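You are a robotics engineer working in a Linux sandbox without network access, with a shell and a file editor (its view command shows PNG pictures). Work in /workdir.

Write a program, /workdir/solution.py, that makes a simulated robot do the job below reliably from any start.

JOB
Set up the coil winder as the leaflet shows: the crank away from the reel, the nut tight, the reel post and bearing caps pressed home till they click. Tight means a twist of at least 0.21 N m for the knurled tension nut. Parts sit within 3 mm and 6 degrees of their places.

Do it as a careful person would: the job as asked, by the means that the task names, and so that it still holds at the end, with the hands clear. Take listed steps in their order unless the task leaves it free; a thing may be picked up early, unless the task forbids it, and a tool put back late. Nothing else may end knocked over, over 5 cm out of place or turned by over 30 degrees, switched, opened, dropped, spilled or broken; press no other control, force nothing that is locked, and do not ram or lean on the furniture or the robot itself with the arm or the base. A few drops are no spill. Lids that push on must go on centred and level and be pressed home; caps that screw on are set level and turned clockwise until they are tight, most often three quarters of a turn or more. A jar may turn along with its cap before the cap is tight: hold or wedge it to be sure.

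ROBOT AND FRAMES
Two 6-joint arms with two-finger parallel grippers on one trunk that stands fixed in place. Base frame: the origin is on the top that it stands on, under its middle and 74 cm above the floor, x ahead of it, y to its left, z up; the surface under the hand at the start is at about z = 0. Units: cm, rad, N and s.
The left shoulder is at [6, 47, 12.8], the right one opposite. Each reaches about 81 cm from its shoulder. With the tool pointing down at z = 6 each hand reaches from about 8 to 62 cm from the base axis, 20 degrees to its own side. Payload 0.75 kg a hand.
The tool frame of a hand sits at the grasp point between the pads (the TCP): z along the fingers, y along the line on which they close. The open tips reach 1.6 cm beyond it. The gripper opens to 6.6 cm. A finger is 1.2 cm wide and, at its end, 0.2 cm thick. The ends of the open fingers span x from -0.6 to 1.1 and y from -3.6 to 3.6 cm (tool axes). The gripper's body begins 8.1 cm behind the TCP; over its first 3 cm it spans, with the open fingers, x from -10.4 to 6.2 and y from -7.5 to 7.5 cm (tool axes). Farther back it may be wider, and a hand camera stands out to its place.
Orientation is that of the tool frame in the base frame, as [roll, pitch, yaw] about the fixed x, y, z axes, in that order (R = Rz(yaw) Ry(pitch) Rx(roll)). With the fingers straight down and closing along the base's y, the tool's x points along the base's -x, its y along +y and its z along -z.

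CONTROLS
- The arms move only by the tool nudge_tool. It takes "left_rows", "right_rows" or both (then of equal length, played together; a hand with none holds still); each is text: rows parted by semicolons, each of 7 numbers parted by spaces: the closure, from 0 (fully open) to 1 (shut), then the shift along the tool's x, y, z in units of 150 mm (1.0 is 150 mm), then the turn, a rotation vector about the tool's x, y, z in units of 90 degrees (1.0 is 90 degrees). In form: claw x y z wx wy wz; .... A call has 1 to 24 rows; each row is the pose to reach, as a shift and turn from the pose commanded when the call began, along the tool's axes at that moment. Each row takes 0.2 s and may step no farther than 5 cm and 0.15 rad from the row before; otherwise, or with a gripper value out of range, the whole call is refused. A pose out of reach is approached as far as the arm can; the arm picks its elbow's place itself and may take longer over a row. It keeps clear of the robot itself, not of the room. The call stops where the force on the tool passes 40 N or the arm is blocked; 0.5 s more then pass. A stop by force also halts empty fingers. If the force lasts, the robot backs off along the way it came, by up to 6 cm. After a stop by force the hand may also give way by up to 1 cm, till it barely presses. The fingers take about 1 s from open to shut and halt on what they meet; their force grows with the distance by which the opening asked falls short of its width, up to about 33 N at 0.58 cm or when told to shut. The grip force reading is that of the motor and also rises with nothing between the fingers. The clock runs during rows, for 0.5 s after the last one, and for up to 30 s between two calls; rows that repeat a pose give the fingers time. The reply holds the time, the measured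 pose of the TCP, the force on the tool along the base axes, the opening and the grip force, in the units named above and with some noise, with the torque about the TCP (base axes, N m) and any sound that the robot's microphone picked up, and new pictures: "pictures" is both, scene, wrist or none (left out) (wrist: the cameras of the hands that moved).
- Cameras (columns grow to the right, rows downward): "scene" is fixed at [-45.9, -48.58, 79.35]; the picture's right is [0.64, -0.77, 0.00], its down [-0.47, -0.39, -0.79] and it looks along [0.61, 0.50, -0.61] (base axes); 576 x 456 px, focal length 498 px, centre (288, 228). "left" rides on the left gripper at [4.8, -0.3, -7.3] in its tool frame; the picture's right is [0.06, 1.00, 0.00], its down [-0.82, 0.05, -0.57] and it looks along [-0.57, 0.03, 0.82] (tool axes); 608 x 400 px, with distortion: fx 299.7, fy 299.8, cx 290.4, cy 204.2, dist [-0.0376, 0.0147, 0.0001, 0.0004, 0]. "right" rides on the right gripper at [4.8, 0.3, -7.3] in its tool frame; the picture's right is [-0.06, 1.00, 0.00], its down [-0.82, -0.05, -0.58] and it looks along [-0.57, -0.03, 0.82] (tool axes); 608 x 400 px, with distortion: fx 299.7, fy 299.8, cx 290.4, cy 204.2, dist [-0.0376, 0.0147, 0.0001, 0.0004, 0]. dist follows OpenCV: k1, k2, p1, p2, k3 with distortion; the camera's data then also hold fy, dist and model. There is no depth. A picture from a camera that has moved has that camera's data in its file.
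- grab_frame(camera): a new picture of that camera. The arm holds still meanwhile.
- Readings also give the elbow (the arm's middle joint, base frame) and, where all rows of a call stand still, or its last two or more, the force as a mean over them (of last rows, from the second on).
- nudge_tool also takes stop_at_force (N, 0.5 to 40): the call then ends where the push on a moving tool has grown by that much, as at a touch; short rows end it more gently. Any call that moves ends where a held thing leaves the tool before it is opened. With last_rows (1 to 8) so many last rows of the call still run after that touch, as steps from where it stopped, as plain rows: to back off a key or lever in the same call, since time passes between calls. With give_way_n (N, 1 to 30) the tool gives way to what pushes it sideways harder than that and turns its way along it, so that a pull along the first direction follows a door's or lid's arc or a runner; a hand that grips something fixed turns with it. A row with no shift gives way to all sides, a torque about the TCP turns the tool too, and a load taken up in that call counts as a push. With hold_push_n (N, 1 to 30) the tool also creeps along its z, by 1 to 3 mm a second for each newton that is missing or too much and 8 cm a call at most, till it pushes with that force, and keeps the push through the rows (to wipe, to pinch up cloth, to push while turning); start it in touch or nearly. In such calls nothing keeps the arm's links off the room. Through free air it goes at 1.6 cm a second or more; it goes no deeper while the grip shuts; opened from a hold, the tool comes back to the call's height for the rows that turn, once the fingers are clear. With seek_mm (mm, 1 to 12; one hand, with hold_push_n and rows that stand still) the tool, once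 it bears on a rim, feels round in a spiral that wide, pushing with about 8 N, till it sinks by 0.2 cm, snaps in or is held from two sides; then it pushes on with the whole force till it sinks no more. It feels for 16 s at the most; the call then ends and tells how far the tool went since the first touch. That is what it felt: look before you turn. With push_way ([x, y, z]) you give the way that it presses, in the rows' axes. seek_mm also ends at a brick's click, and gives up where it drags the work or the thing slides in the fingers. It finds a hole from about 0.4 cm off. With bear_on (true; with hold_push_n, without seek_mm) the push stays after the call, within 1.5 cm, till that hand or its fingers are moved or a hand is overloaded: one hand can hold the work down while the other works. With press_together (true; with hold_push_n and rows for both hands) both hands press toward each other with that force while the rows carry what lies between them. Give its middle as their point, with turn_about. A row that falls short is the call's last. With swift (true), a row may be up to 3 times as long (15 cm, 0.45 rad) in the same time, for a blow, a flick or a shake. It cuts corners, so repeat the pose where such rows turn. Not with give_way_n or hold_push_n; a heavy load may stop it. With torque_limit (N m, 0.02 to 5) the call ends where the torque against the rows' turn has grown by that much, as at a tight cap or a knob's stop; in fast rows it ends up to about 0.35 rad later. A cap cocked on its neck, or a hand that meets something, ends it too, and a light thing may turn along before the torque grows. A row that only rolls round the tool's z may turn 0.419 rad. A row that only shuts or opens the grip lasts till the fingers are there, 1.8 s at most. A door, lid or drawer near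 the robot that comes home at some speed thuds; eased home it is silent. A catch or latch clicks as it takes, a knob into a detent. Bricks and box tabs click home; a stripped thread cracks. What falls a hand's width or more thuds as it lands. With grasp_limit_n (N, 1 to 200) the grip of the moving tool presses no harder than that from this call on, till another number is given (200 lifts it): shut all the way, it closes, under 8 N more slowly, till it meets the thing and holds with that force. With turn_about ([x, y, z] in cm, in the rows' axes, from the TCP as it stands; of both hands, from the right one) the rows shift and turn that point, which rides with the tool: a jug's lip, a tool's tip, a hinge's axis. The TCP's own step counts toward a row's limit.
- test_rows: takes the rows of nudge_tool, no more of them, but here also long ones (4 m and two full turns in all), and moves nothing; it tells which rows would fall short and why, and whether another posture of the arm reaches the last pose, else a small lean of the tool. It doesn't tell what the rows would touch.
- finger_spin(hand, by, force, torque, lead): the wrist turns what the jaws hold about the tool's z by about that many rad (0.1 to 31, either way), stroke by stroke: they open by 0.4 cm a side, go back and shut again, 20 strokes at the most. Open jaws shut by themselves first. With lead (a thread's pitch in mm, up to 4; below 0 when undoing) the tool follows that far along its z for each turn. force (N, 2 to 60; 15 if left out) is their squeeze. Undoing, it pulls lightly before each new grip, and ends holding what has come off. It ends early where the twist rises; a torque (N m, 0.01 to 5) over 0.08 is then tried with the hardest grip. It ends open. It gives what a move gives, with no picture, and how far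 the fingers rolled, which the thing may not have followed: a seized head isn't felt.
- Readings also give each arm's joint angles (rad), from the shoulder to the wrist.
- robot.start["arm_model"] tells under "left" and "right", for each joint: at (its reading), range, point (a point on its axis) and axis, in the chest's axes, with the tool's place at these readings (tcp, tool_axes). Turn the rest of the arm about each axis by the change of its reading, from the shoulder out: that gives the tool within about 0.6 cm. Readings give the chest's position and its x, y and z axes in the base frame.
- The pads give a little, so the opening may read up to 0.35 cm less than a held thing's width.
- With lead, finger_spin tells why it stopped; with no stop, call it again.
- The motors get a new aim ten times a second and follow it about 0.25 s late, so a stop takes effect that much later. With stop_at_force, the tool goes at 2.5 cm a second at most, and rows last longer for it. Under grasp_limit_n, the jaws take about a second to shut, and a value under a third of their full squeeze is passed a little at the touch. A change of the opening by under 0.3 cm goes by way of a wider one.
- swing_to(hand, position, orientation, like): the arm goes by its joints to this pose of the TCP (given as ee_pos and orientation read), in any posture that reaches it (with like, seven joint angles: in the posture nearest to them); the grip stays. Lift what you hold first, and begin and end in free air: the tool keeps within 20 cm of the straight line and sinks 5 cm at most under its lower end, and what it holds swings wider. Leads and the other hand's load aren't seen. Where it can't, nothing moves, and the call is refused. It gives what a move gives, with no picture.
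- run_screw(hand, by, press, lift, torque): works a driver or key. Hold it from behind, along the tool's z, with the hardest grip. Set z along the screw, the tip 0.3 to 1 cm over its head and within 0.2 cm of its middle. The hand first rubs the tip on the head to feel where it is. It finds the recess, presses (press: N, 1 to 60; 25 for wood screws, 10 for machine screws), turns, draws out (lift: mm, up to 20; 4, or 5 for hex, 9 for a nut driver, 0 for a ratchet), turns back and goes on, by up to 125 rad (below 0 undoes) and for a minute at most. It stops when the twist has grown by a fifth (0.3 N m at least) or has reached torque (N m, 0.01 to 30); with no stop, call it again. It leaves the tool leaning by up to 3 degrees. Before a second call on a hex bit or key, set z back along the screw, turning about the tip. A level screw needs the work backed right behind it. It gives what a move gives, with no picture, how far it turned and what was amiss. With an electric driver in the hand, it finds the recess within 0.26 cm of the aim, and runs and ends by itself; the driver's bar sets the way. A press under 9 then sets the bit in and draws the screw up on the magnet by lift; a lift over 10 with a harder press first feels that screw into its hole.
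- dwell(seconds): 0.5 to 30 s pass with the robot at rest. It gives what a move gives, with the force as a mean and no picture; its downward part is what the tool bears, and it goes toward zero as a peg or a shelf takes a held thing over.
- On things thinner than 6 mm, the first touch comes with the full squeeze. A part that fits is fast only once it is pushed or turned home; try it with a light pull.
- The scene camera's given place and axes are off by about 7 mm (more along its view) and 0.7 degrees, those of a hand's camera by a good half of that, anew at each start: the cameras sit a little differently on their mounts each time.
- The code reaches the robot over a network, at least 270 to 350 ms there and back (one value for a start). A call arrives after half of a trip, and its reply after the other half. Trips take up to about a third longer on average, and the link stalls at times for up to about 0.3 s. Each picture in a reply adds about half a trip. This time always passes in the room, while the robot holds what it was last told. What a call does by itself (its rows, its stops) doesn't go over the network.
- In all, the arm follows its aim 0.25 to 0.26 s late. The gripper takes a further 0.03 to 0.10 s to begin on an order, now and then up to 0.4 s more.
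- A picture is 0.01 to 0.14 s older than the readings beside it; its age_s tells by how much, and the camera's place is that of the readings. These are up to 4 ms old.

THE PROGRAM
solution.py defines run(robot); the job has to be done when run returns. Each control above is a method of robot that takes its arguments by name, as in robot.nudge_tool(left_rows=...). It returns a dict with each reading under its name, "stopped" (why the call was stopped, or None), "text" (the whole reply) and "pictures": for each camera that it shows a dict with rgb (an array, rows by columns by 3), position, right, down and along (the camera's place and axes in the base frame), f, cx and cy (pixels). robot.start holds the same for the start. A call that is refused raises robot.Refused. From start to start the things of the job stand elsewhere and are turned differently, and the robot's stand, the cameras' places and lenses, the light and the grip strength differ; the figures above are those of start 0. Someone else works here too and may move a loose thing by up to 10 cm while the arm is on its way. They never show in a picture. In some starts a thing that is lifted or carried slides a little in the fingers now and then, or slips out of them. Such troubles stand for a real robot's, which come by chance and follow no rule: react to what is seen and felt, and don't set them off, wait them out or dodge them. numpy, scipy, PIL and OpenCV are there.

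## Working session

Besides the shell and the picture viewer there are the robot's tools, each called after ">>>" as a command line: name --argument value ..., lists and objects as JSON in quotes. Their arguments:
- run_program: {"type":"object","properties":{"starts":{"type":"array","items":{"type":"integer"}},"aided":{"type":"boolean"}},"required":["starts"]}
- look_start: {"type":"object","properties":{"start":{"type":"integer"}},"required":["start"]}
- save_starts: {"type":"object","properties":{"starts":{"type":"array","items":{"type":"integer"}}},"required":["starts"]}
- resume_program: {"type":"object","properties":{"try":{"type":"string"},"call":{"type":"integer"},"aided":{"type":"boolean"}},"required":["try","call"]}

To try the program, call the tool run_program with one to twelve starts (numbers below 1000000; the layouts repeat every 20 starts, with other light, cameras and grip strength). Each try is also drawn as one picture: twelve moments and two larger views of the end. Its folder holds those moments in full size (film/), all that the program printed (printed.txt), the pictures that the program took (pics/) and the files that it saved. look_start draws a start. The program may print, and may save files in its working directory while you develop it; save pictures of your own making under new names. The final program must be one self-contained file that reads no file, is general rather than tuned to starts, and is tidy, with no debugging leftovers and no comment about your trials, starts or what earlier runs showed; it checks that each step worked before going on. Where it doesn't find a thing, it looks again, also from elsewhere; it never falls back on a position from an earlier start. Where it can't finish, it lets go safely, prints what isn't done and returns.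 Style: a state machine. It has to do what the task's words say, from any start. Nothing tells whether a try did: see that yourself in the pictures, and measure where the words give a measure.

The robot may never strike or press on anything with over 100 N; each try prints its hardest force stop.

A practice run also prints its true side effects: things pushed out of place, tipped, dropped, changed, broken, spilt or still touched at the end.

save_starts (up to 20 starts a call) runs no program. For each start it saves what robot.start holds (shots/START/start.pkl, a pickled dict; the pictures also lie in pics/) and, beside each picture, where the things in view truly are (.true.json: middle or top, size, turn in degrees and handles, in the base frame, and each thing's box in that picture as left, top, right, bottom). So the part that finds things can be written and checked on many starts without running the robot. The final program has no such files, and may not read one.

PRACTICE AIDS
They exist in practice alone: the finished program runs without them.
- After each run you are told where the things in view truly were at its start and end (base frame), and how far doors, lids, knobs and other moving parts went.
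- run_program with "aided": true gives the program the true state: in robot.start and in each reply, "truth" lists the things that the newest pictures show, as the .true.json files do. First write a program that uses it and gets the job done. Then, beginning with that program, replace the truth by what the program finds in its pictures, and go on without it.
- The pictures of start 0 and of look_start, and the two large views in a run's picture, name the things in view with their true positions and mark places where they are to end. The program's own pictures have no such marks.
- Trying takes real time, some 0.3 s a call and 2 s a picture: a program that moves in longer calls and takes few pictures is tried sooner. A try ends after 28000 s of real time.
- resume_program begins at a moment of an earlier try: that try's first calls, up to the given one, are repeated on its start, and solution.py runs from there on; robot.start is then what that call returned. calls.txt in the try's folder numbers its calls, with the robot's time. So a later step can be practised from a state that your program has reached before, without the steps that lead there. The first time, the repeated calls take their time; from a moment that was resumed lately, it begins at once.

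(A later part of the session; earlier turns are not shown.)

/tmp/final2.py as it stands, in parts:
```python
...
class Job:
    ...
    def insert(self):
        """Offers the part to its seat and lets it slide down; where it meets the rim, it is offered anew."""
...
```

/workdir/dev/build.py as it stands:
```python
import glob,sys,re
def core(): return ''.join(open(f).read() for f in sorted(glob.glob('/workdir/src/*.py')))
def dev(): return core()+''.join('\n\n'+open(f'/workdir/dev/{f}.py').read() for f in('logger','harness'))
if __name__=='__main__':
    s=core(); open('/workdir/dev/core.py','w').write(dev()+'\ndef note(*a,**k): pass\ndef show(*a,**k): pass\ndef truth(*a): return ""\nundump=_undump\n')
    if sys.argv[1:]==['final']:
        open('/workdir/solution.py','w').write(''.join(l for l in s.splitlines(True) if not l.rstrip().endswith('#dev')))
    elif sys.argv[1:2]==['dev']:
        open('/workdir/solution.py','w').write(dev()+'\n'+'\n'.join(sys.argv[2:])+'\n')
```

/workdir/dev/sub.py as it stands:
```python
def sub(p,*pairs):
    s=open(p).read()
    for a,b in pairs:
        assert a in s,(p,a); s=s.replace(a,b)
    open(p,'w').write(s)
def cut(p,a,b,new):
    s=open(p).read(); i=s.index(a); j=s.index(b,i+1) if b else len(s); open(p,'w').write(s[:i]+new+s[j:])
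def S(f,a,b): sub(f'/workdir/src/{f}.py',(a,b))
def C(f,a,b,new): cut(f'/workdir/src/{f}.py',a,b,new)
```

View /workdir/v/sheet.png

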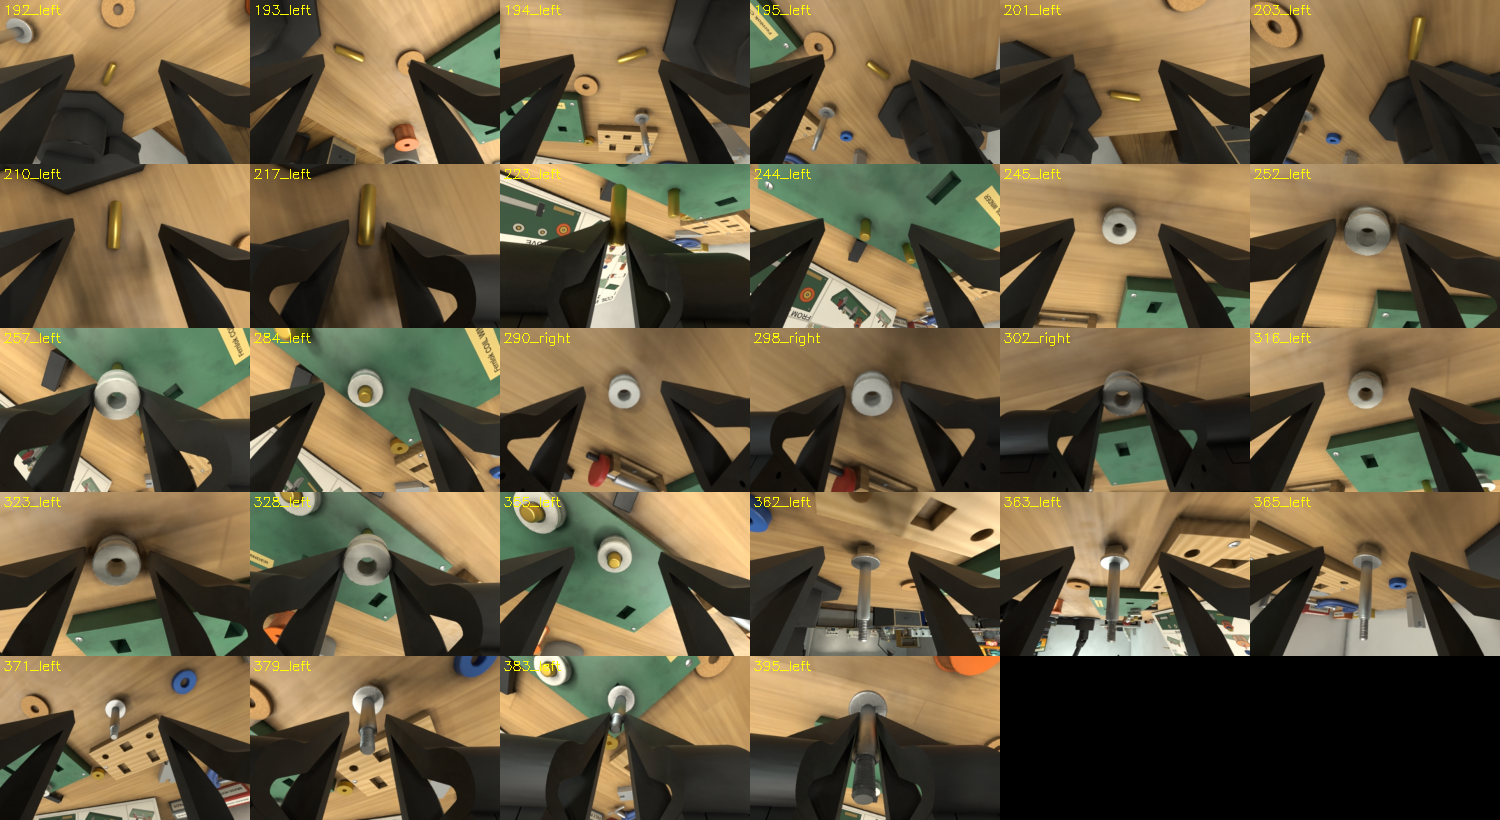

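```bash
cd /workdir; python3 - <<'E'
import sys; sys.path.insert(0,'dev')
from sub import *
S('d1_solids','self.pieces, self.bore = pieces, bore','self.pieces = pieces')
E
python3 dev/build.py final; python3 dev/lint.py; diff /tmp/final2.py solution.py; cp solution.py /tmp/final3.py; rm -rf /tmp/src_bak7; cp -r src /tmp/src_bak7; df -h /workdir | tail -1
```

```text
unused def run 2079
unused local edges _eye 334
attrs never read set()
undefined set()
441c441
<         self.pieces, self.bore = pieces, bore
---
>         self.pieces = pieces
/dev/vda        252G   15G   67G  19% /
```

>>> run_program --starts '[210,211,212,213,214,215,216,217,218,219]'

```text
start 210: the program ran to its end; ended at 1281 s after 692 calls; force stops 0; side effects: none; picture: runs/037_start210/film.png
truly, at the start (base frame, cm): winder upright middle [22.0, 20.8, 2.0], turned -179.0 degrees; winder upright middle [13.4, 17.4, 3.9], turned 48.0 degrees; crank mandrel middle [33.1, -29.1, 3.0], turned -90.0 degrees; cork brake disc middle [12.6, -1.7, 0.4], turned -103.0 degrees; copper wire reel middle [25.2, 34.4, 2.0], turned 84.0 degrees; blue collar middle [9.1, 33.1, 0.6], turned 97.0 degrees; guide pin middle [3.8, 29.7, 2.3], turned -32.0 degrees; guide roller middle [24.3, -51.9, 1.0], turned -47.0 degrees; guide pin middle [6.9, -2.4, 2.3], turned -151.0 degrees; guide roller middle [36.9, -15.4, 1.0], turned 43.0 degrees; bearing cap middle [12.4, -13.3, 0.9], turned 59.0 degrees; bearing cap middle [41.5, -36.2, 0.9], turned 123.0 degrees; reel post middle [22.4, 43.7, 4.7], turned -25.0 degrees; knurled tension nut middle [38.4, 44.6, 0.7], turned 176.0 degrees; adjustable spanner middle [54.5, -44.0, 0.8], turned -98.0 degrees; copper elbow middle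 [52.5, -60.0, 1.3], turned -50.0 degrees
truly, at the end (base frame, cm): winder upright middle [23.6, -12.4, 4.7], turned 90.0 degrees; winder upright middle [23.6, -1.0, 4.7], turned 90.0 degrees; crank mandrel middle [23.6, -8.3, 7.7], turned -90.0 degrees; copper wire reel middle [28.8, 8.6, 5.6], turned -37.0 degrees; blue collar middle [28.8, 8.6, 8.2], turned 47.0 degrees; guide roller middle [31.3, 1.6, 3.4], turned -30.0 degrees; guide roller middle [31.4, -5.3, 3.4], turned 18.0 degrees; bearing cap middle [23.6, -12.4, 8.7], turned -90.0 degrees; bearing cap middle [23.6, -1.0, 8.7], turned -90.0 degrees; knurled tension nut middle [28.8, 8.6, 9.5], turned 13.0 degrees; g clamp middle [52.5, 40.0, 1.3], turned 82.0 degrees; adjustable spanner middle [54.5, -44.0, 0.8], turned -98.0 degrees; yellow bead pack middle [54.5, 56.5, 1.8], turned 5.0 degrees; copper elbow middle [52.5, -60.0, 1.3], turned -50.0 degrees; red hook pack middle [62.2, 39.0, 1.8], turned -88.0 degrees; oil can middle [65.5, -52.0, 9.3], turned 70.0 degrees
The coil winder is set up.

start 211: the program ran to its end; ended at 1192 s after 649 calls; force stops 0; side effects: none; picture: runs/037_start211/film.png
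truly, at the start (base frame, cm): winder upright middle [41.1, 5.3, 3.9], turned 120.0 degrees; winder upright middle [11.6, -11.2, 3.9], turned 57.0 degrees; crank mandrel middle [33.1, -29.1, 3.0], turned -90.0 degrees; cork brake disc middle [39.6, -1.3, 0.4], turned -68.0 degrees; copper wire reel middle [37.8, 13.4, 2.0], turned 98.0 degrees; blue collar middle [23.0, 39.9, 0.6], turned 106.0 degrees; guide pin middle [30.5, 31.4, 2.3], turned 80.0 degrees; guide roller middle [37.1, -10.5, 1.0], turned -3.0 degrees; guide pin middle [36.1, 46.5, 2.3], turned -39.0 degrees; guide roller middle [38.7, -16.7, 1.0], turned -165.0 degrees; bearing cap middle [9.6, -30.6, 0.9], turned 0.0 degrees; bearing cap middle [22.8, -48.9, 0.9], turned -71.0 degrees; reel post middle [38.0, 38.0, 4.7], turned 72.0 degrees; knurled tension nut middle [17.0, 27.6, 0.7], turned 150.0 degrees; leaflet middle [56.0, -4.2, 13.3], turned -89.0 degrees; g clamp middle [52.5, 40.0, 1.3], turned 82.0 degrees
truly, at the end (base frame, cm): winder upright middle [23.6, -12.4, 4.7], turned 90.0 degrees; winder upright middle [23.6, -1.0, 4.7], turned 90.0 degrees; crank mandrel middle [23.6, -8.3, 7.7], turned -90.0 degrees; copper wire reel middle [28.8, 8.6, 5.6], turned 65.0 degrees; blue collar middle [28.8, 8.6, 8.2], turned -56.0 degrees; guide pin middle [31.4, -5.4, 3.1], turned 102.0 degrees; guide roller middle [31.4, -5.4, 3.4], turned 148.0 degrees; guide pin middle [31.4, 1.6, 3.1], turned 31.0 degrees; guide roller middle [31.4, 1.7, 3.4], turned -164.0 degrees; bearing cap middle [23.6, -1.0, 8.7], turned 90.0 degrees; bearing cap middle [23.6, -12.4, 8.7], turned 90.0 degrees; reel post middle [28.8, 8.6, 5.6], turned -91.0 degrees; knurled tension nut middle [28.8, 8.6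, 9.5], turned 50.0 degrees; g clamp middle [52.5, 40.0, 1.3], turned 82.0 degrees; adjustable spanner middle [54.5, -44.0, 0.8], turned -98.0 degrees; yellow bead pack middle [54.5, 56.5, 1.8], turned 5.0 degrees
The coil winder is set up.

start 212: the program ran to its end; ended at 1234 s after 684 calls; force stops 0; side effects: none; picture: runs/037_start212/film.png
truly, at the start (base frame, cm): winder upright middle [14.2, 11.8, 3.9], turned 50.0 degrees; winder upright middle [20.6, 42.5, 3.9], turned 178.0 degrees; crank mandrel middle [33.1, -19.1, 3.0], turned -90.0 degrees; cork brake disc middle [39.5, 18.8, 0.4], turned -69.0 degrees; copper wire reel middle [24.7, 28.3, 2.0], turned -162.0 degrees; blue collar middle [23.3, 35.8, 0.6], turned 95.0 degrees; guide pin middle [7.5, 31.1, 2.3], turned -145.0 degrees; guide roller middle [14.1, -3.0, 1.0], turned -134.0 degrees; guide roller middle [7.3, -24.5, 1.0], turned 50.0 degrees; bearing cap middle [42.7, -20.1, 0.9], turned -168.0 degrees; bearing cap middle [9.0, -17.4, 0.9], turned -131.0 degrees; reel post middle [41.7, 49.0, 4.7], turned -169.0 degrees; knurled tension nut middle [50.0, 36.1, 0.7], turned 2.0 degrees; copper elbow middle [52.5, -50.0, 1.3], turned -50.0 degrees; adjustable spanner middle [54.5, -34.0, 0.8], turned -98.0 degrees; g clamp middle [52.5, 50.0, 1.3], turned 82.0 degrees
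truly, at the end (base frame, cm): winder upright middle [23.6, 9.0, 4.7], turned 90.0 degrees; winder upright middle [23.6, -2.4, 4.7], turned -90.0 degrees; crank mandrel middle [23.6, 1.7, 7.7], turned -90.0 degrees; cork brake disc middle [28.8, 18.6, 3.2], turned 123.0 degrees; copper wire reel middle [28.8, 18.6, 5.6], turned -83.0 degrees; blue collar middle [28.8, 18.6, 8.2], turned 21.0 degrees; guide roller middle [31.4, 11.5, 3.4], turned -106.0 degrees; guide pin middle [31.4, 11.6, 3.1], turned -159.0 degrees; guide roller middle [31.3, 4.6, 3.4], turned -169.0 degrees; bearing cap middle [23.6, -2.4, 8.7], turned 90.0 degrees; bearing cap middle [23.6, 9.0, 8.7], turned 90.0 degrees; knurled tension nut middle [28.8, 18.6, 9.5], turned -106.0 degrees; copper elbow middle [52.5, -50.0, 1.3], turned -50.0 degrees; g clamp middle [52.5, 50.0, 1.3], turned 82.0 degrees; adjustable spanner middle [54.5, -34.0, 0.8], turned -98.0 degrees; red hook pack middle [62.2, 49.0, 1.8], turned -88.0 degrees
The coil winder is set up.

start 213: the program ran to its end; ended at 1629 s after 924 calls; force stops 0; side effects: none; picture: runs/037_start213/film.png
truly, at the start (base frame, cm): winder upright middle [40.4, 8.7, 3.9], turned -96.0 degrees; winder upright middle [40.9, 14.7, 2.0], turned 10.0 degrees; crank mandrel middle [33.1, -24.1, 3.0], turned -90.0 degrees; cork brake disc middle [17.6, 30.1, 0.4], turned 74.0 degrees; copper wire reel middle [23.8, 39.7, 2.0], turned 102.0 degrees; blue collar middle [40.3, 44.6, 0.6], turned 86.0 degrees; guide pin middle [43.6, 30.3, 0.6], turned -86.0 degrees; guide roller middle [34.5, -38.8, 1.0], turned 165.0 degrees; guide roller middle [15.6, -12.9, 1.0], turned 158.0 degrees; bearing cap middle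 [21.9, -17.9, 0.9], turned 84.0 degrees; bearing cap middle [16.3, -28.8, 0.9], turned 158.0 degrees; reel post middle [16.3, 21.7, 4.7], turned 4.0 degrees; knurled tension nut middle [30.3, 49.0, 0.7], turned -92.0 degrees; leaflet middle [56.0, 2.9, 13.3], turned -90.0 degrees; g clamp middle [52.5, 45.0, 1.3], turned 82.0 degrees; grey felt pack middle [62.0, 32.0, 1.8], turned -93.0 degrees
truly, at the end (base frame, cm): winder upright middle [23.6, 4.0, 4.7], turned 90.0 degrees; winder upright middle [23.6, -7.4, 4.7], turned 90.0 degrees; crank mandrel middle [23.6, -3.3, 7.7], turned -90.0 degrees; cork brake disc middle [28.8, 13.6, 3.2], turned 1.0 degrees; copper wire reel middle [28.8, 13.6, 5.6], turned -19.0 degrees; blue collar middle [28.8, 13.6, 8.2], turned -48.0 degrees; guide pin middle [31.4, -0.4, 3.1], turned 102.0 degrees; guide roller middle [31.4, 6.6, 3.4], turned -25.0 degrees; guide pin middle [31.4, 6.6, 3.1], turned -26.0 degrees; guide roller middle [31.4, -0.4, 3.4], turned -49.0 degrees; bearing cap middle [23.6, -7.4, 8.7], turned 90.0 degrees; bearing cap middle [23.6, 4.0, 8.7], turned -90.0 degrees; knurled tension nut middle [28.8, 13.6, 9.5], turned 108.0 degrees; g clamp middle [52.5, 45.0, 1.3], turned 82.0 degrees; adjustable spanner middle [54.5, -39.0, 0.8], turned -98.0 degrees; copper elbow middle [52.5, -55.0, 1.3], turned -50.0 degrees
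Setback in state carry: the left arm stopped: stopped in row 1 (left hand): the held thing left the tool; the commanded pose is now the measured one
The coil winder is set up.

start 214: the program ran to its end; ended at 1930 s after 689 calls; force stops 0; side effects: none; picture: runs/037_start214/film.png
truly, at the start (base frame, cm): winder upright middle [17.4, 22.2, 3.9], turned -4.0 degrees; winder upright middle [13.3, 14.6, 3.9], turned 11.0 degrees; crank mandrel middle [33.1, -29.1, 3.0], turned -90.0 degrees; cork brake disc middle [42.0, 0.9, 0.4], turned -145.0 degrees; copper wire reel middle [39.2, 38.7, 2.0], turned -105.0 degrees; blue collar middle [17.5, 28.3, 0.6], turned -159.0 degrees; guide pin middle [7.6, 9.3, 2.3], turned 113.0 degrees; guide roller middle [15.0, -35.7, 1.0], turned -162.0 degrees; guide pin middle [10.4, 20.3, 2.3], turned -9.0 degrees; guide roller middle [24.1, -33.6, 1.0], turned 172.0 degrees; bearing cap middle [33.3, -48.4, 0.9], turned -20.0 degrees; bearing cap middle [10.0, -10.4, 0.9], turned -71.0 degrees; reel post middle [23.0, 28.3, 4.7], turned 79.0 degrees; knurled tension nut middle [19.2, 45.5, 0.7], turned 40.0 degrees; grey felt pack middle [62.0, 27.0, 1.8], turned -93.0 degrees; g clamp middle [52.5, 40.0, 1.3], turned 82.0 degrees
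truly, at the end (base frame, cm): winder upright middle [17.4, 22.2, 3.9], turned -4.0 degrees; winder upright middle [13.3, 14.6, 3.9], turned 11.0 degrees; crank mandrel middle [33.1, -29.1, 3.0], turned -90.0 degrees; cork brake disc middle [42.0, 0.9, 0.4], turned -145.0 degrees; copper wire reel middle [39.2, 38.7, 2.0], turned -105.0 degrees; blue collar middle [17.5, 28.3, 0.6], turned -159.0 degrees; guide pin middle [31.4, 1.6, 3.1], turned 134.0 degrees; guide roller middle [31.3, -5.4, 3.4], turned -78.0 degrees; guide pin middle [31.4, -5.4, 3.1], turned -40.0 degrees; guide roller middle [31.5, 1.6, 3.4], turned 120.0 degrees; bearing cap middle [33.3, -48.4, 0.9], turned -20.0 degrees; bearing cap middle [10.0, -10.4, 0.9], turned -71.0 degrees; reel post middle [28.8, 8.6, 5.6], turned -90.0 degrees; knurled tension nut middle [19.2, 45.5, 0.7], turned 40.0 degrees; g clamp middle [52.5, 40.0, 1.3], turned 82.0 degrees; adjustable spanner middle [54.5, -44.0, 0.8], turned -98.0 degrees
Setback in state carry: the left arm stopped: stopped in row 1 (left hand): the held thing left the tool; the commanded pose is now the measured one
Setback in state carry: the right arm stopped: stopped in row 1 (right hand): the held thing left the tool; the commanded pose is now the measured one
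Setback in state insert: the guide pin did not go into its seat
Setback in state carry: the left arm stopped: stopped in row 2 (left hand): the held thing left the tool; the commanded pose is now the measured one
No way was found to take the cork brake disc; looking again.
No way was found to take the cork brake disc; looking again.
No way was found to take the cork brake disc; looking again.
Not done: cork brake disc, copper wire reel, blue collar, knurled tension nut, winder upright, winder upright, crank mandrel, bearing cap, bearing cap

start 215: the program ran to its end; ended at 1295 s after 696 calls; force stops 0; side effects: none; picture: runs/037_start215/film.png
truly, at the start (base frame, cm): winder upright middle [11.3, 3.3, 3.9], turned 157.0 degrees; winder upright middle [1.9, 34.1, 3.9], turned -75.0 degrees; crank mandrel middle [33.1, -29.1, 3.0], turned -90.0 degrees; cork brake disc middle [28.7, 35.8, 0.4], turned -83.0 degrees; copper wire reel middle [20.0, 24.2, 2.0], turned -81.0 degrees; blue collar middle [14.9, 9.8, 0.6], turned 88.0 degrees; guide pin middle [37.9, 12.4, 2.3], turned 9.0 degrees; guide roller middle [39.8, -16.1, 1.0], turned 173.0 degrees; guide pin middle [38.0, 36.7, 2.3], turned 68.0 degrees; guide roller middle [22.5, -22.4, 1.0], turned -84.0 degrees; bearing cap middle [4.8, -22.4, 0.9], turned -133.0 degrees; bearing cap middle [15.4, -3.5, 0.9], turned -132.0 degrees; reel post middle [36.3, -9.9, 4.7], turned -46.0 degrees; knurled tension nut middle [22.3, 36.5, 0.7], turned 167.0 degrees; leaflet middle [54.7, -0.6, 13.3], turned -88.0 degrees; g clamp middle [52.5, 40.0, 1.3], turned 82.0 degrees
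truly, at the end (base frame, cm): winder upright middle [23.6, -1.0, 4.7], turned 90.0 degrees; winder upright middle [23.6, -12.4, 4.7], turned 90.0 degrees; crank mandrel middle [23.6, -8.3, 7.7], turned -90.0 degrees; cork brake disc middle [28.8, 8.6, 3.2], turned 172.0 degrees; copper wire reel middle [28.8, 8.6, 5.6], turned -173.0 degrees; blue collar middle [28.8, 8.6, 8.2], turned 68.0 degrees; guide pin middle [31.4, -5.4, 3.1], turned -169.0 degrees; guide roller middle [31.4, -5.4, 3.4], turned -129.0 degrees; guide pin middle [31.4, 1.6, 3.1], turned -59.0 degrees; guide roller middle [31.4, 1.5, 3.4], turned 165.0 degrees; bearing cap middle [23.6, -1.0, 8.7], turned -90.0 degrees; bearing cap middle [23.6, -12.4, 8.7], turned 90.0 degrees; reel post middle [28.8, 8.6, 5.6], turned -1.0 degrees; knurled tension nut middle [28.8, 8.6, 9.5], turned 16.0 degrees; g clamp middle [52.5, 40.0, 1.3], turned 82.0 degrees; adjustable spanner middle [54.5, -44.0, 0.8], turned -98.0 degrees
The coil winder is set up.

start 216: the program ran to its end; ended at 1549 s after 774 calls; force stops 0; side effects: none; picture: runs/037_start216/film.png
truly, at the start (base frame, cm): winder upright middle [13.3, 19.9, 3.9], turned 60.0 degrees; winder upright middle [42.6, 37.7, 3.9], turned -136.0 degrees; crank mandrel middle [33.1, -29.1, 3.0], turned -90.0 degrees; cork brake disc middle [21.9, 16.9, 0.4], turned 2.0 degrees; copper wire reel middle [17.6, 30.5, 2.0], turned -71.0 degrees; blue collar middle [27.6, 43.4, 0.6], turned -13.0 degrees; guide pin middle [20.4, 47.6, 2.3], turned 96.0 degrees; guide roller middle [21.8, -40.2, 1.0], turned 128.0 degrees; guide pin middle [36.6, -12.3, 2.3], turned -82.0 degrees; guide roller middle [43.8,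 -36.0, 1.0], turned 23.0 degrees; bearing cap middle [39.3, -6.2, 0.9], turned -81.0 degrees; reel post middle [20.0, 38.2, 4.7], turned -179.0 degrees; knurled tension nut middle [38.5, -0.4, 0.7], turned 8.0 degrees; adjustable spanner middle [54.5, -44.0, 0.8], turned -98.0 degrees; copper elbow middle [52.5, -60.0, 1.3], turned -50.0 degrees; oil can middle [65.5, -52.0, 9.3], turned 70.0 degrees
truly, at the end (base frame, cm): winder upright middle [23.6, -1.0, 4.7], turned 90.0 degrees; winder upright middle [23.6, -12.4, 4.7], turned -90.0 degrees; crank mandrel middle [23.6, -8.3, 7.7], turned -90.0 degrees; copper wire reel middle [28.8, 8.6, 5.6], turned -168.0 degrees; blue collar middle [28.8, 8.6, 8.2], turned -156.0 degrees; guide pin middle [31.4, 1.6, 3.1], turned 152.0 degrees; guide roller middle [31.3, -5.4, 3.4], turned -64.0 degrees; guide pin middle [31.4, -5.4, 3.1], turned 71.0 degrees; guide roller middle [31.4, 1.6, 3.4], turned -21.0 degrees; bearing cap middle [23.6, -1.0, 8.7], turned -90.0 degrees; bearing cap middle [23.6, -12.4, 8.7], turned -90.0 degrees; knurled tension nut middle [28.8, 8.6, 9.5], turned -28.0 degrees; g clamp middle [52.5, 39.8, 1.3], turned 76.0 degrees; adjustable spanner middle [54.5, -44.0, 0.8], turned -98.0 degrees; copper elbow middle [52.5, -60.0, 1.3], turned -50.0 degrees; yellow bead pack middle [54.5, 56.5, 1.8], turned 5.0 degrees
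Setback in state carry: the left arm stopped: stopped in row 8 (left hand): the held thing left the tool; the commanded pose is now the measured one
No way was found to take the winder upright; looking again.
No way was found to take the winder upright; looking again.
Setback in state pick: the fingers did not get round the winder upright
Setback in state pick: the fingers did not get round the winder upright
Setback in state pick: the fingers did not get round the winder upright
The coil winder is set up.

start 217: the program ran to its end; ended at 1444 s after 773 calls; force stops 0; side effects: none; picture: runs/037_start217/film.png
truly, at the start (base frame, cm): winder upright middle [38.4, -0.9, 3.9], turned -89.0 degrees; winder upright middle [13.3, 17.7, 3.9], turned 157.0 degrees; crank mandrel middle [33.1, -29.1, 3.0], turned -90.0 degrees; cork brake disc middle [8.7, -2.9, 0.4], turned -15.0 degrees; copper wire reel middle [23.5, 31.2, 2.0], turned 84.0 degrees; blue collar middle [33.2, 40.7, 0.6], turned -141.0 degrees; guide pin middle [14.5, 27.7, 2.3], turned -115.0 degrees; guide roller middle [36.5, -14.2, 1.0], turned 155.0 degrees; guide pin middle [45.0, 24.2, 2.3], turned -129.0 degrees; bearing cap middle [24.1, -35.8, 0.9], turned 127.0 degrees; bearing cap middle [33.0, -46.3, 0.9], turned -9.0 degrees; reel post middle [41.6, -3.5, 1.1], turned 67.0 degrees; knurled tension nut middle [39.5, 9.8, 0.7], turned 66.0 degrees; leaflet middle [56.8, -5.2, 13.3], turned -84.0 degrees; grey felt pack middle [62.0, 27.0, 1.8], turned -93.0 degrees; g clamp middle [52.5, 40.0, 1.3], turned 82.0 degrees
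truly, at the end (base frame, cm): winder upright middle [23.6, -1.0, 4.7], turned -90.0 degrees; winder upright middle [23.6, -12.4, 4.7], turned 90.0 degrees; crank mandrel middle [23.6, -8.2, 7.7], turned -90.0 degrees; cork brake disc middle [28.8, 8.6, 3.2], turned 153.0 degrees; copper wire reel middle [28.8, 8.6, 5.6], turned -28.0 degrees; blue collar middle [28.8, 8.6, 8.2], turned 81.0 degrees; guide pin middle [31.4, 1.6, 3.1], turned 167.0 degrees; guide roller middle [31.3, -5.4, 3.4], turned -54.0 degrees; guide pin middle [31.4, -5.4, 3.1], turned -179.0 degrees; guide roller middle [31.4, 1.7, 3.4], turned -87.0 degrees; bearing cap middle [23.6, -1.0, 8.7], turned 90.0 degrees; knurled tension nut middle [28.8, 8.6, 9.5], turned -57.0 degrees; g clamp middle [52.5, 40.0, 1.3], turned 82.0 degrees; adjustable spanner middle [54.5, -44.0, 0.8], turned -98.0 degrees; yellow bead pack middle [54.5, 56.5, 1.8], turned 5.0 degrees; copper elbow middle [52.5, -60.0, 1.3], turned -50.0 degrees
The coil winder is set up.

start 218: the program ran to its end; ended at 1214 s after 669 calls; force stops 0; side effects: none; picture: runs/037_start218/film.png
truly, at the start (base frame, cm): winder upright middle [17.4, 16.5, 3.9], turned 126.0 degrees; winder upright middle [13.1, -1.4, 3.9], turned 161.0 degrees; crank mandrel middle [33.1, -29.1, 3.0], turned -90.0 degrees; cork brake disc middle [4.3, 14.6, 0.4], turned -166.0 degrees; copper wire reel middle [38.2, 12.0, 2.0], turned -31.0 degrees; blue collar middle [7.4, 22.9, 0.6], turned -51.0 degrees; guide pin middle [29.2, 35.1, 2.3], turned -71.0 degrees; guide roller middle [26.3, -32.2, 1.0], turned 112.0 degrees; guide pin middle [43.2, 30.3, 2.3], turned -1.0 degrees; guide roller middle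 [42.3, -45.5, 1.0], turned -78.0 degrees; bearing cap middle [12.7, -10.0, 0.9], turned 13.0 degrees; bearing cap middle [23.8, -44.1, 0.9], turned 158.0 degrees; reel post middle [39.9, 40.3, 4.7], turned 118.0 degrees; knurled tension nut middle [44.1, 23.4, 0.7], turned 88.0 degrees; leaflet middle [57.6, -3.9, 13.3], turned -84.0 degrees; g clamp middle [52.5, 40.0, 1.3], turned 82.0 degrees
truly, at the end (base frame, cm): winder upright middle [23.6, -1.0, 4.7], turned -90.0 degrees; winder upright middle [23.6, -12.4, 4.7], turned 90.0 degrees; crank mandrel middle [23.6, -8.3, 7.7], turned -90.0 degrees; copper wire reel middle [28.8, 8.6, 5.6], turned -142.0 degrees; blue collar middle [28.8, 8.6, 8.2], turned -112.0 degrees; guide pin middle [31.4, 1.6, 3.1], turned 1.0 degrees; guide roller middle [31.4, -5.4, 3.4], turned -85.0 degrees; guide pin middle [31.4, -5.4, 3.1], turned 162.0 degrees; guide roller middle [31.4, 1.6, 3.4], turned -107.0 degrees; bearing cap middle [23.6, -1.0, 8.7], turned 90.0 degrees; bearing cap middle [23.6, -12.4, 8.7], turned -90.0 degrees; knurled tension nut middle [28.8, 8.6, 9.5], turned 46.0 degrees; g clamp middle [52.5, 40.0, 1.3], turned 82.0 degrees; adjustable spanner middle [54.5, -44.0, 0.8], turned -98.0 degrees; yellow bead pack middle [54.5, 56.5, 1.8], turned 5.0 degrees; copper elbow middle [52.5, -60.0, 1.3], turned -50.0 degrees
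The coil winder is set up.

start 219: the program ran to its end; ended at 1234 s after 668 calls; force stops 0; side effects: none; picture: runs/037_start219/film.png
truly, at the start (base frame, cm): winder upright middle [5.4, 16.0, 3.9], turned -67.0 degrees; winder upright middle [34.3, -5.0, 3.9], turned -104.0 degrees; crank mandrel middle [28.1, -29.1, 3.0], turned -90.0 degrees; cork brake disc middle [7.7, -7.3, 0.4], turned 21.0 degrees; copper wire reel middle [24.1, 39.1, 2.0], turned -14.0 degrees; blue collar middle [13.5, 34.8, 0.6], turned 54.0 degrees; guide pin middle [11.0, 16.7, 2.3], turned 110.0 degrees; guide roller middle [10.0, -13.9, 1.0], turned 51.0 degrees; guide pin middle [46.2, 25.7, 2.3], turned -143.0 degrees; guide roller middle [2.4, -20.2, 1.0], turned 22.0 degrees; bearing cap middle [8.5, 5.1, 0.9], turned 56.0 degrees; bearing cap middle [33.2, -11.9, 0.9], turned -57.0 degrees; reel post middle [33.7, 8.8, 4.7], turned 160.0 degrees; knurled tension nut middle [2.1, 25.7, 0.7], turned 106.0 degrees; leaflet middle [48.6, -0.3, 13.3], turned -89.0 degrees; grey felt pack middle [57.0, 27.0, 1.8], turned -93.0 degrees
truly, at the end (base frame, cm): winder upright middle [18.6, -1.0, 4.7], turned 90.0 degrees; winder upright middle [18.6, -12.4, 4.7], turned 90.0 degrees; crank mandrel middle [18.6, -8.2, 7.7], turned -90.0 degrees; copper wire reel middle [23.8, 8.6, 5.6], turned -143.0 degrees; blue collar middle [23.8, 8.6, 8.2], turned 163.0 degrees; guide pin middle [26.4, 1.6, 3.1], turned -43.0 degrees; guide roller middle [26.4, -5.3, 3.4], turned 36.0 degrees; guide pin middle [26.4, -5.4, 3.1], turned -103.0 degrees; guide roller middle [26.4, 1.6, 3.4], turned 103.0 degrees; bearing cap middle [18.6, -1.0, 8.7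], turned 90.0 degrees; bearing cap middle [18.6, -12.4, 8.7], turned 90.0 degrees; knurled tension nut middle [23.8, 8.6, 9.5], turned 39.0 degrees; g clamp middle [47.5, 40.0, 1.3], turned 82.0 degrees; adjustable spanner middle [49.5, -44.0, 0.8], turned -98.0 degrees; yellow bead pack middle [49.5, 56.5, 1.8], turned 5.0 degrees; copper elbow middle [47.5, -60.0, 1.3], turned -50.0 degrees
The coil winder is set up.
```

View /workdir/runs/037_start214/film.png

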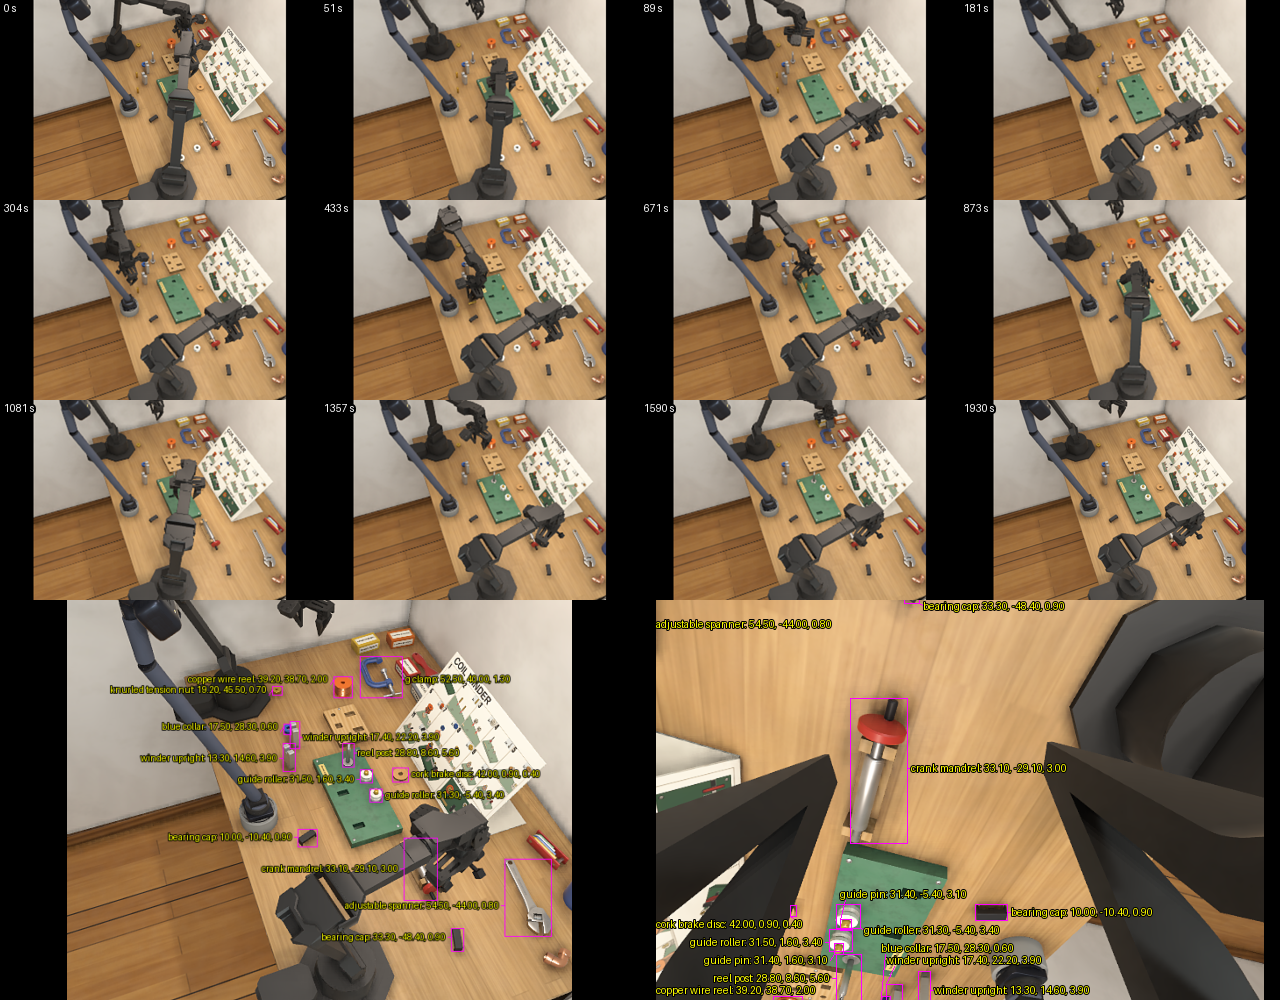

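```bash
cd /workdir; cat dev/build.py; ls dev; ls runs | grep -E "start(14|34|54|74|94|114|134|214)$"; cat dev/core.py | tail -5 | cut -c1-200
```

```text
import glob,sys,re
def core(): return ''.join(open(f).read() for f in sorted(glob.glob('/workdir/src/*.py')))
def dev(): return core()+''.join('\n\n'+open(f'/workdir/dev/{f}.py').read() for f in('logger','harness'))
if __name__=='__main__':
    s=core(); open('/workdir/dev/core.py','w').write(dev()+'\ndef note(*a,**k): pass\ndef show(*a,**k): pass\ndef truth(*a): return ""\nundump=_undump\n')
    if sys.argv[1:]==['final']:
        open('/workdir/solution.py','w').write(''.join(l for l in s.splitlines(True) if not l.rstrip().endswith('#dev')))
    elif sys.argv[1:2]==['dev']:
        open('/workdir/solution.py','w').write(dev()+'\n'+'\n'.join(sys.argv[2:])+'\n')
build.py
calls.py
colstat.py
core.py
d20.pkl
d22.pkl
d25.pkl
d30.pkl
d33.pkl
d37.pkl
d39.pkl
d8.pkl
dims.py
drop.py
drops.py
errfit.py
exp1.py
exp2.py
exp3.py
exp4.py
exp5.py
exp6.py
fingerfit.py
fingerfit2.py
harness.py
ins.py
last.py
lg.py
lib0.py
lint.py
load.py
logger.py
mk.py
mont.py
off.py
pl.py
platefit.py
replay.py
selffit.py
selffit2.py
sheet.py
simctl.py
sinkstat.py
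sinkstat2.py
slides.py
stat.py
stiff.py
sub.py
sweep.npy
sweep2.npy
sweep3.npy
sweep4.npy
t.py
tcal.py
tdim.py
tdplan.py
tdrop.py
tfind.py
timing.py
tland.py
tmount.py
tmove.py
tnut.py
tplan.py
tsurv.py
ttum.py
up.py
vfind.py
021_start54
023_start14
024_start14
028_start74
031_start114
034_start134
037_start214

def note(*a,**k): pass
def show(*a,**k): pass
def truth(*a): return ""
undump=_undump
```

```bash
cd /workdir; cat dev/logger.py dev/harness.py; cat dev/replay.py; grep -n "#dev" src/*.py | cut -c1-220
```

```text
import pickle, time, traceback, os, sys
class Logged:
    def __init__(s,robot):
        _R[0]=s; s._r=robot; s.start=robot.start; s.Refused=robot.Refused; s._f=open('log2.pkl','wb'); s.n=0; s.last=robot.start; s.truth=list(robot.start.get('truth',[])); s.alltruth=list(s.truth); s._put('start',{},robot.start)
    def _put(s,name,k,r):
        r=dict(r); r['pictures']={h:{a:b for a,b in p.items() if a!='rgb'} for h,p in (r.get('pictures') or {}).items()}
        pickle.dump((name,k,r),s._f); s._f.flush()
    def __getattr__(s,name):
        if name.startswith('_'): raise AttributeError(name)
        f=getattr(s._r,name)
        def call(**k):
            r=f(**k); s.n+=1; s.last=r if 't' in r else s.last; s._put(name,k,r)
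            if r.get('pictures'): s.truth=r.get('truth',[]); s.alltruth+=s.truth
            if r.get('heard'): note('HEARD',r['heard'])
            return r
        return call
_R=[None]
np.set_printoptions(precision=2,suppress=True,linewidth=250)
def note(*a):
    r=_R[0]
    with open('notes.txt','a') as f: print(r.n,f"{r.last['t']:.0f}s",*[f'{x:.2f}' if isinstance(x,float) else x for x in a],file=f)
def show(tag,view,*items):
    with open('shown.pkl','ab') as f: pickle.dump(dict(n=_R[0].n,tag=tag,arm=view.arm.name,q=view.q,opening=view.opening,png=cv2.imencode('.png',view.image)[1],poses=[(p.p,p.R) for _,p in items],truth=_R[0].truth),f)
    os.makedirs('dbg',exist_ok=True); im=cv2.resize(np.ascontiguousarray(view.image[...,::-1]),None,fx=2,fy=2,interpolation=cv2.INTER_CUBIC)
    for (shape,pose),col in zip(items,itertools.cycle([(0,255,0),(255,0,255),(0,255,255),(255,255,0)])):
        pts=pose(shape.edges(pose.inv()(view.pose.p))[0]); pts=pts[view.shows(pts)]
        for p in view.project(pts)*2+0.5: cv2.circle(im,(int(p[0]*8),int(p[1]*8)),6,col,-1,cv2.LINE_AA,3)
    cv2.imwrite(f"dbg/{_R[0].n:04d}_{len(os.listdir('dbg')):02d}_{tag.replace(' ','_')}.jpg",im[::-1,::-1],[cv2.IMWRITE_JPEG_QUALITY,90])
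MM=np.array([10,10,10,57.3,57.3,57.3])
_T={}
def truth(part):
    r=_R[0]; c=[t for t in r.truth if t['name']==part.kind.name] or [t for t in r.alltruth if t['name']==part.kind.name]
    if not c: return ''
    t=min(c,key=lambda t:norm(part.middle-t['centre'])); return f"T{(np.array(t['centre'])-part.middle)*10} y{t['yaw']} t{t.get('tilt')}"
def _dump(obj,name,skip=None):
    class P(pickle.Pickler):
        def persistent_id(s,o):
            if isinstance(o,Logged): return 'robot'
            if skip is not None and o is skip: return 'clutter'
            if isinstance(o,np.ndarray) and o.ndim==3 and o.dtype==np.uint8 and skip is not None: return 'pic'
            if isinstance(o,View): return 'pic'
            if isinstance(o,Kind): return 'kind '+o.name
            if isinstance(o,Step): return f'step {LEAFLET.index(o)}'
            if isinstance(o,type) and globals().get(o.__name__) is o and o.__module__==Pose.__module__: return 'class '+o.__name__
    with open(name,'wb') as f: P(f).dump(obj)
def _undump(path,robot):
    o=_undump0(path,robot)
    for a in getattr(o,"arms",[]):
        a.model.__dict__.setdefault("signs",np.array([a.side,1,1,a.side,1,a.side])); a.__dict__.setdefault("shunned",[]); o.bench.__dict__.setdefault("phantoms",[]); o.bench.__dict__.setdefault("leeway",0)
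    return o
def _undump0(path,robot):
    class U(pickle.Unpickler):
        def persistent_load(s,p):
            if p=='robot': return robot
            if p=='pic': return None
            if p=='clutter': return _undump(os.path.dirname(path)+'/clutter.pkl',robot)
            if p.startswith('kind '): return [k for k in KINDS if k.name==p[5:]][0]
            if p.startswith('step '): return LEAFLET[int(p[5:])]
            return globals()[p[6:]]
    return U(open(path,'rb')).load()
def checkpoint(job,state):
    os.makedirs('ck',exist_ok=True)
    if job.bench.clutter.field is not None:
        if _T.get('field') is not job.bench.clutter.field: _dump(job.bench.clutter,'ck/clutter.pkl'); _T['field']=job.bench.clutter.field
        _dump(job,f'ck/{_R[0].n:04d}_{state.__name__}.pkl',job.bench.clutter)
    note('>',state.__name__,f'cpu {time.process_time():.0f}')
    if STOP and STOP(job,state): raise SystemExit
def resume(robot,job,state):
    if not RESUME: return job,state
    old=_undump(RESUME,robot); name=os.path.basename(RESUME)[:-4]; robot.n=int(name[:4])
    for k,v in job.__dict__.items(): old.__dict__.setdefault(k,v)
    for a in old.arms:
        for k,v in [b for b in job.arms if b.name==a.name][0].__dict__.items(): a.__dict__.setdefault(k,v)
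    return old,getattr(old,name[5:])
RESUME=STOP=None
_run=run
def run(robot):
    r=Logged(robot)
    if RESUME:
        first=pickle.load(open(os.path.dirname(RESUME)+'/../start.pkl','rb')); r.start=first
    pickle.dump(dict(r.start),open('start.pkl','wb'))
    try: _run(r)
    except SystemExit: pass
from lg import *
class Fake:
    Refused=RuntimeError
    def __init__(s,run):
        d=rdir(run); s.L=readlog(run)[:44]; s.i=0
        F={h:sorted(glob.glob(f'{d}/pics/*_{h}.png'),key=lambda s:int(os.path.basename(s).split('_')[0])) for h in('left','right','scene')}
        for n,k,r in s.L:
            for h,p in r['pictures'].items(): p['rgb']=cv2.imread(F[h].pop(0))[...,::-1]
        s.start=s.L[0][2]; s.T=list({(t['name'],*t['centre']):t for l in s.L for t in l[2].get('truth',[])}.values())
    def nudge_tool(s,**k): s.i+=1; return s.L[s.i][2]
    swing_to=nudge_tool
SETS=[f'019_start{s}' for s in(0,1,2,3,5,7,10,13,17,19)]+[f'021_start{s}' for s in(44,46,48,49,51,52,54,55,56,58,42,53)]
NUM=[int(r.split('start')[1]) for r in SETS]
def ds(n):
    d=pickle.load(open(f'/tmp/ds{n}.pkl','rb'))
    for v in d['V']: v.update()
    return d
if __name__=='__main__':
  for run in SETS[int(sys.argv[1])::2]:
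    r=Fake(run); V=[]; look=Arm.look
    def lk(a): V.append(look(a)); return V[-1]
    Arm.look=lk; Crew.look_for_parts=lambda *a:None; core.Clutter=lambda *a:None; core.route=lambda b,a,q,*k:q
    def send(a,aims,picture=False,**o):
        while True:
            a.read(a.robot.nudge_tool())
            if a.reply['pictures']: break
    Arm.send=send
    Crew.park=lambda *a,**k:None; j=Job(r); j.calibrate(); Arm.look=look
    for a in j.arms: a.robot=None; a.reply=None
    pickle.dump(dict(crew=j.crew,V=V,T=r.T),open(f"/tmp/ds{run.split('start')[1]}.pkl",'wb')); print(run,len(V),j.bench.pose.p,flush=True)
src/f_arm.py:146:            note(" twist", followed * 1000, (self.q[5] - self.goal[5]) * 1000, self.twist_felt, self.opening)  #dev
src/i_find.py:105:    note("held", np.array([a for a, _ in options]), (view.tool.inv() @ max(options, key=lambda o: o[0])[1].pose).minus(view.tool.inv() @ part.pose) * MM)  #dev
src/i_find.py:106:    show("held " + part.kind.name, view, (part.kind.solid, part.pose), (part.kind.solid, max(options, key=lambda o: o[0])[1].pose))  #dev
src/j_crew.py:53:            note("asked", arm.name, allowed, tool.p, norm((tool.p - arm.model.shoulder)[:2]), tool.R[:, 2], tool.R[:, 1], opening, arm.opening)  #dev
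src/j_crew.py:141:                note("gone", part.kind.name, part.middle)  #dev
src/j_crew.py:160:                note("examined", part.kind.name, part.likeness, found.kind.name, found.likeness, found.middle)  #dev
src/j_crew.py:163:            for view in views: show("examine", view, (part.kind.solid, part.pose))  #dev
src/j_crew.py:181:        note("foot", [round(f.support, 2) for f in fits], [round(wrap(f.pose.yaw / DEG, 90), 1) for f in fits], best.count)  #dev
src/j_crew.py:182:        for view in views: show("foot", view, (POST.solid, best.pose))  #dev
src/k_job.py:55:            note("sightings", arm.name, len(sightings), len(views), plate.p, self.bench.pose.p)  #dev
src/k_job.py:64:        note("plate", self.bench.pose.p, self.bench.pose.yaw / DEG, np.array([(s.arm.model.tool(s.q) @ s.arm.model.mount @ s.pose).minus(self.bench.pose) for s in sightings]).std(0) * MM)  #dev
src/k_job.py:65:        for p in self.bench.parts: note(" found", p.kind.name, p.likeness, p.middle, p.pose.tilt / DEG, truth(p))  #dev
src/k_job.py:95:        m = self.move; note("== plan", m.part.kind.name, m.arm.name, m.cost, m.width, m.opening, "lean", 180 - (m.source @ m.hold).tilt / DEG, 180 - (m.target @ m.hold).tilt / DEG, m.to_seat, m.target.p) 
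src/k_job.py:108:        note("lose", part.kind.name, part.middle)  #dev
src/k_job.py:129:        for p in self.bench.loose(): note(" has", p.kind.name, p.likeness, p.middle, p.pose.tilt / DEG, truth(p))  #dev
src/k_job.py:137:        note("look", score, fit.count, fit.pose.minus(part.pose) * MM, truth(Part(part.kind, fit.pose))); show("look " + part.kind.name, view, (part.kind.solid, fit.pose))  #dev
src/k_job.py:160:        note("between", score, truth(part))  #dev
src/k_job.py:166:        note("closed", arm.opening, arm.reply[arm.name + "_grasp_force"], arm.tool.minus(tool) * MM)  #dev
src/k_job.py:184:        note("expected", truth(part), "lean", 180 - view.tool.tilt / DEG, view.tool.R[:, 2], arm.opening)  #dev
src/k_job.py:197:        note("plate", plate.support, plate.count, self.seat.minus(move.target) * MM)  #dev
src/k_job.py:225:        note("settled", arm.tool.minus(tool + (depth + 0.25) * Z) * MM)  #dev
src/k_job.py:228:            note("sunk", height, arm.tool.minus(tool) * MM, arm.reply[arm.name + "_force"], arm.clicks)  #dev
src/k_job.py:250:            note("pressed", (arm.tool @ arm.held).minus(self.seat) * MM, arm.reply[arm.name + "_force"], arm.clicks)  #dev
src/k_job.py:254:        note("pressed", (arm.tool @ arm.held).minus(self.seat) * MM, arm.reply[arm.name + "_force"], arm.clicks)  #dev
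src/k_job.py:265:            note("check", score, fit.count, fit.pose.minus(part.pose) * MM, truth(part)); show("check " + part.kind.name, views[-1], (part.kind.solid, fit.pose))  #dev
src/k_job.py:319:            note("stroke", self.nut_turns, arm.opening, (arm.q - arm.goal)[5] * 1000, arm.twist_felt, (arm.tool(PAD) - nut.pose.p) * 10, arm.reply[arm.name + "_force"])  #dev
src/k_job.py:332:        arm.look(); note("twisted", tight, truth(self.move.part), (arm.tool(PAD) - self.move.part.pose.p) * 10)  #dev
src/k_job.py:395:    job, state = resume(robot, job, state)  #dev
src/k_job.py:397:        checkpoint(job, state)  #dev
src/k_job.py:402:            note("SETBACK", state.__name__, setback)  #dev
```

```bash
cd /workdir; python3 dev/build.py dev "STOP=lambda j,s:_R[0].last['t']>2800 or (j.steps and j.step.kind is REEL)"; for r in 024_start14 028_start74 031_start114 034_start134; do echo $r; grep -n "cork" runs/$r/notes.txt | head -5; done
```

```text
024_start14
8:43 117s  found cork brake disc 0.80 [41.71  0.81  0.4 ] 0.01 T[2.91 0.9  0.05] y-145.0 t0
56:100 259s  has cork brake disc 0.80 [41.71  0.81  0.4 ] 0.01 T[2.91 0.9  0.05] y-145.0 t0
156:269 527s == plan cork brake disc left 1.04 4.40 6.00 lean 9.99 10.00 True [28.49  8.49  2.8 ]
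028_start74
6:43 118s  found cork brake disc 0.83 [41.71  0.8   0.4 ] 0.01 T[2.93 0.97 0.04] y-145.0 t0
150:274 562s == plan cork brake disc left 1.11 4.40 6.00 lean 9.99 10.00 True [28.49  8.5   2.8 ]
031_start114
034_start134
8:43 120s  found cork brake disc 0.83 [41.69  0.78  0.39] 0.01 T[3.07 1.23 0.06] y-145.0 t0
43:73 220s  has cork brake disc 0.83 [41.69  0.78  0.39] 0.01 T[3.07 1.23 0.06] y-145.0 t0
90:123 344s  has cork brake disc 0.83 [41.69  0.78  0.39] 0.01 T[3.07 1.23 0.06] y-145.0 t0
147:196 490s  has cork brake disc 0.83 [41.69  0.78  0.39] 0.01 T[3.07 1.23 0.06] y-145.0 t0
162:202 511s  has cork brake disc 0.83 [41.69  0.78  0.39] 0.01 T[3.07 1.23 0.06] y-145.0 t0grep: runs/031_start114/notes.txt: No such file or directory
```

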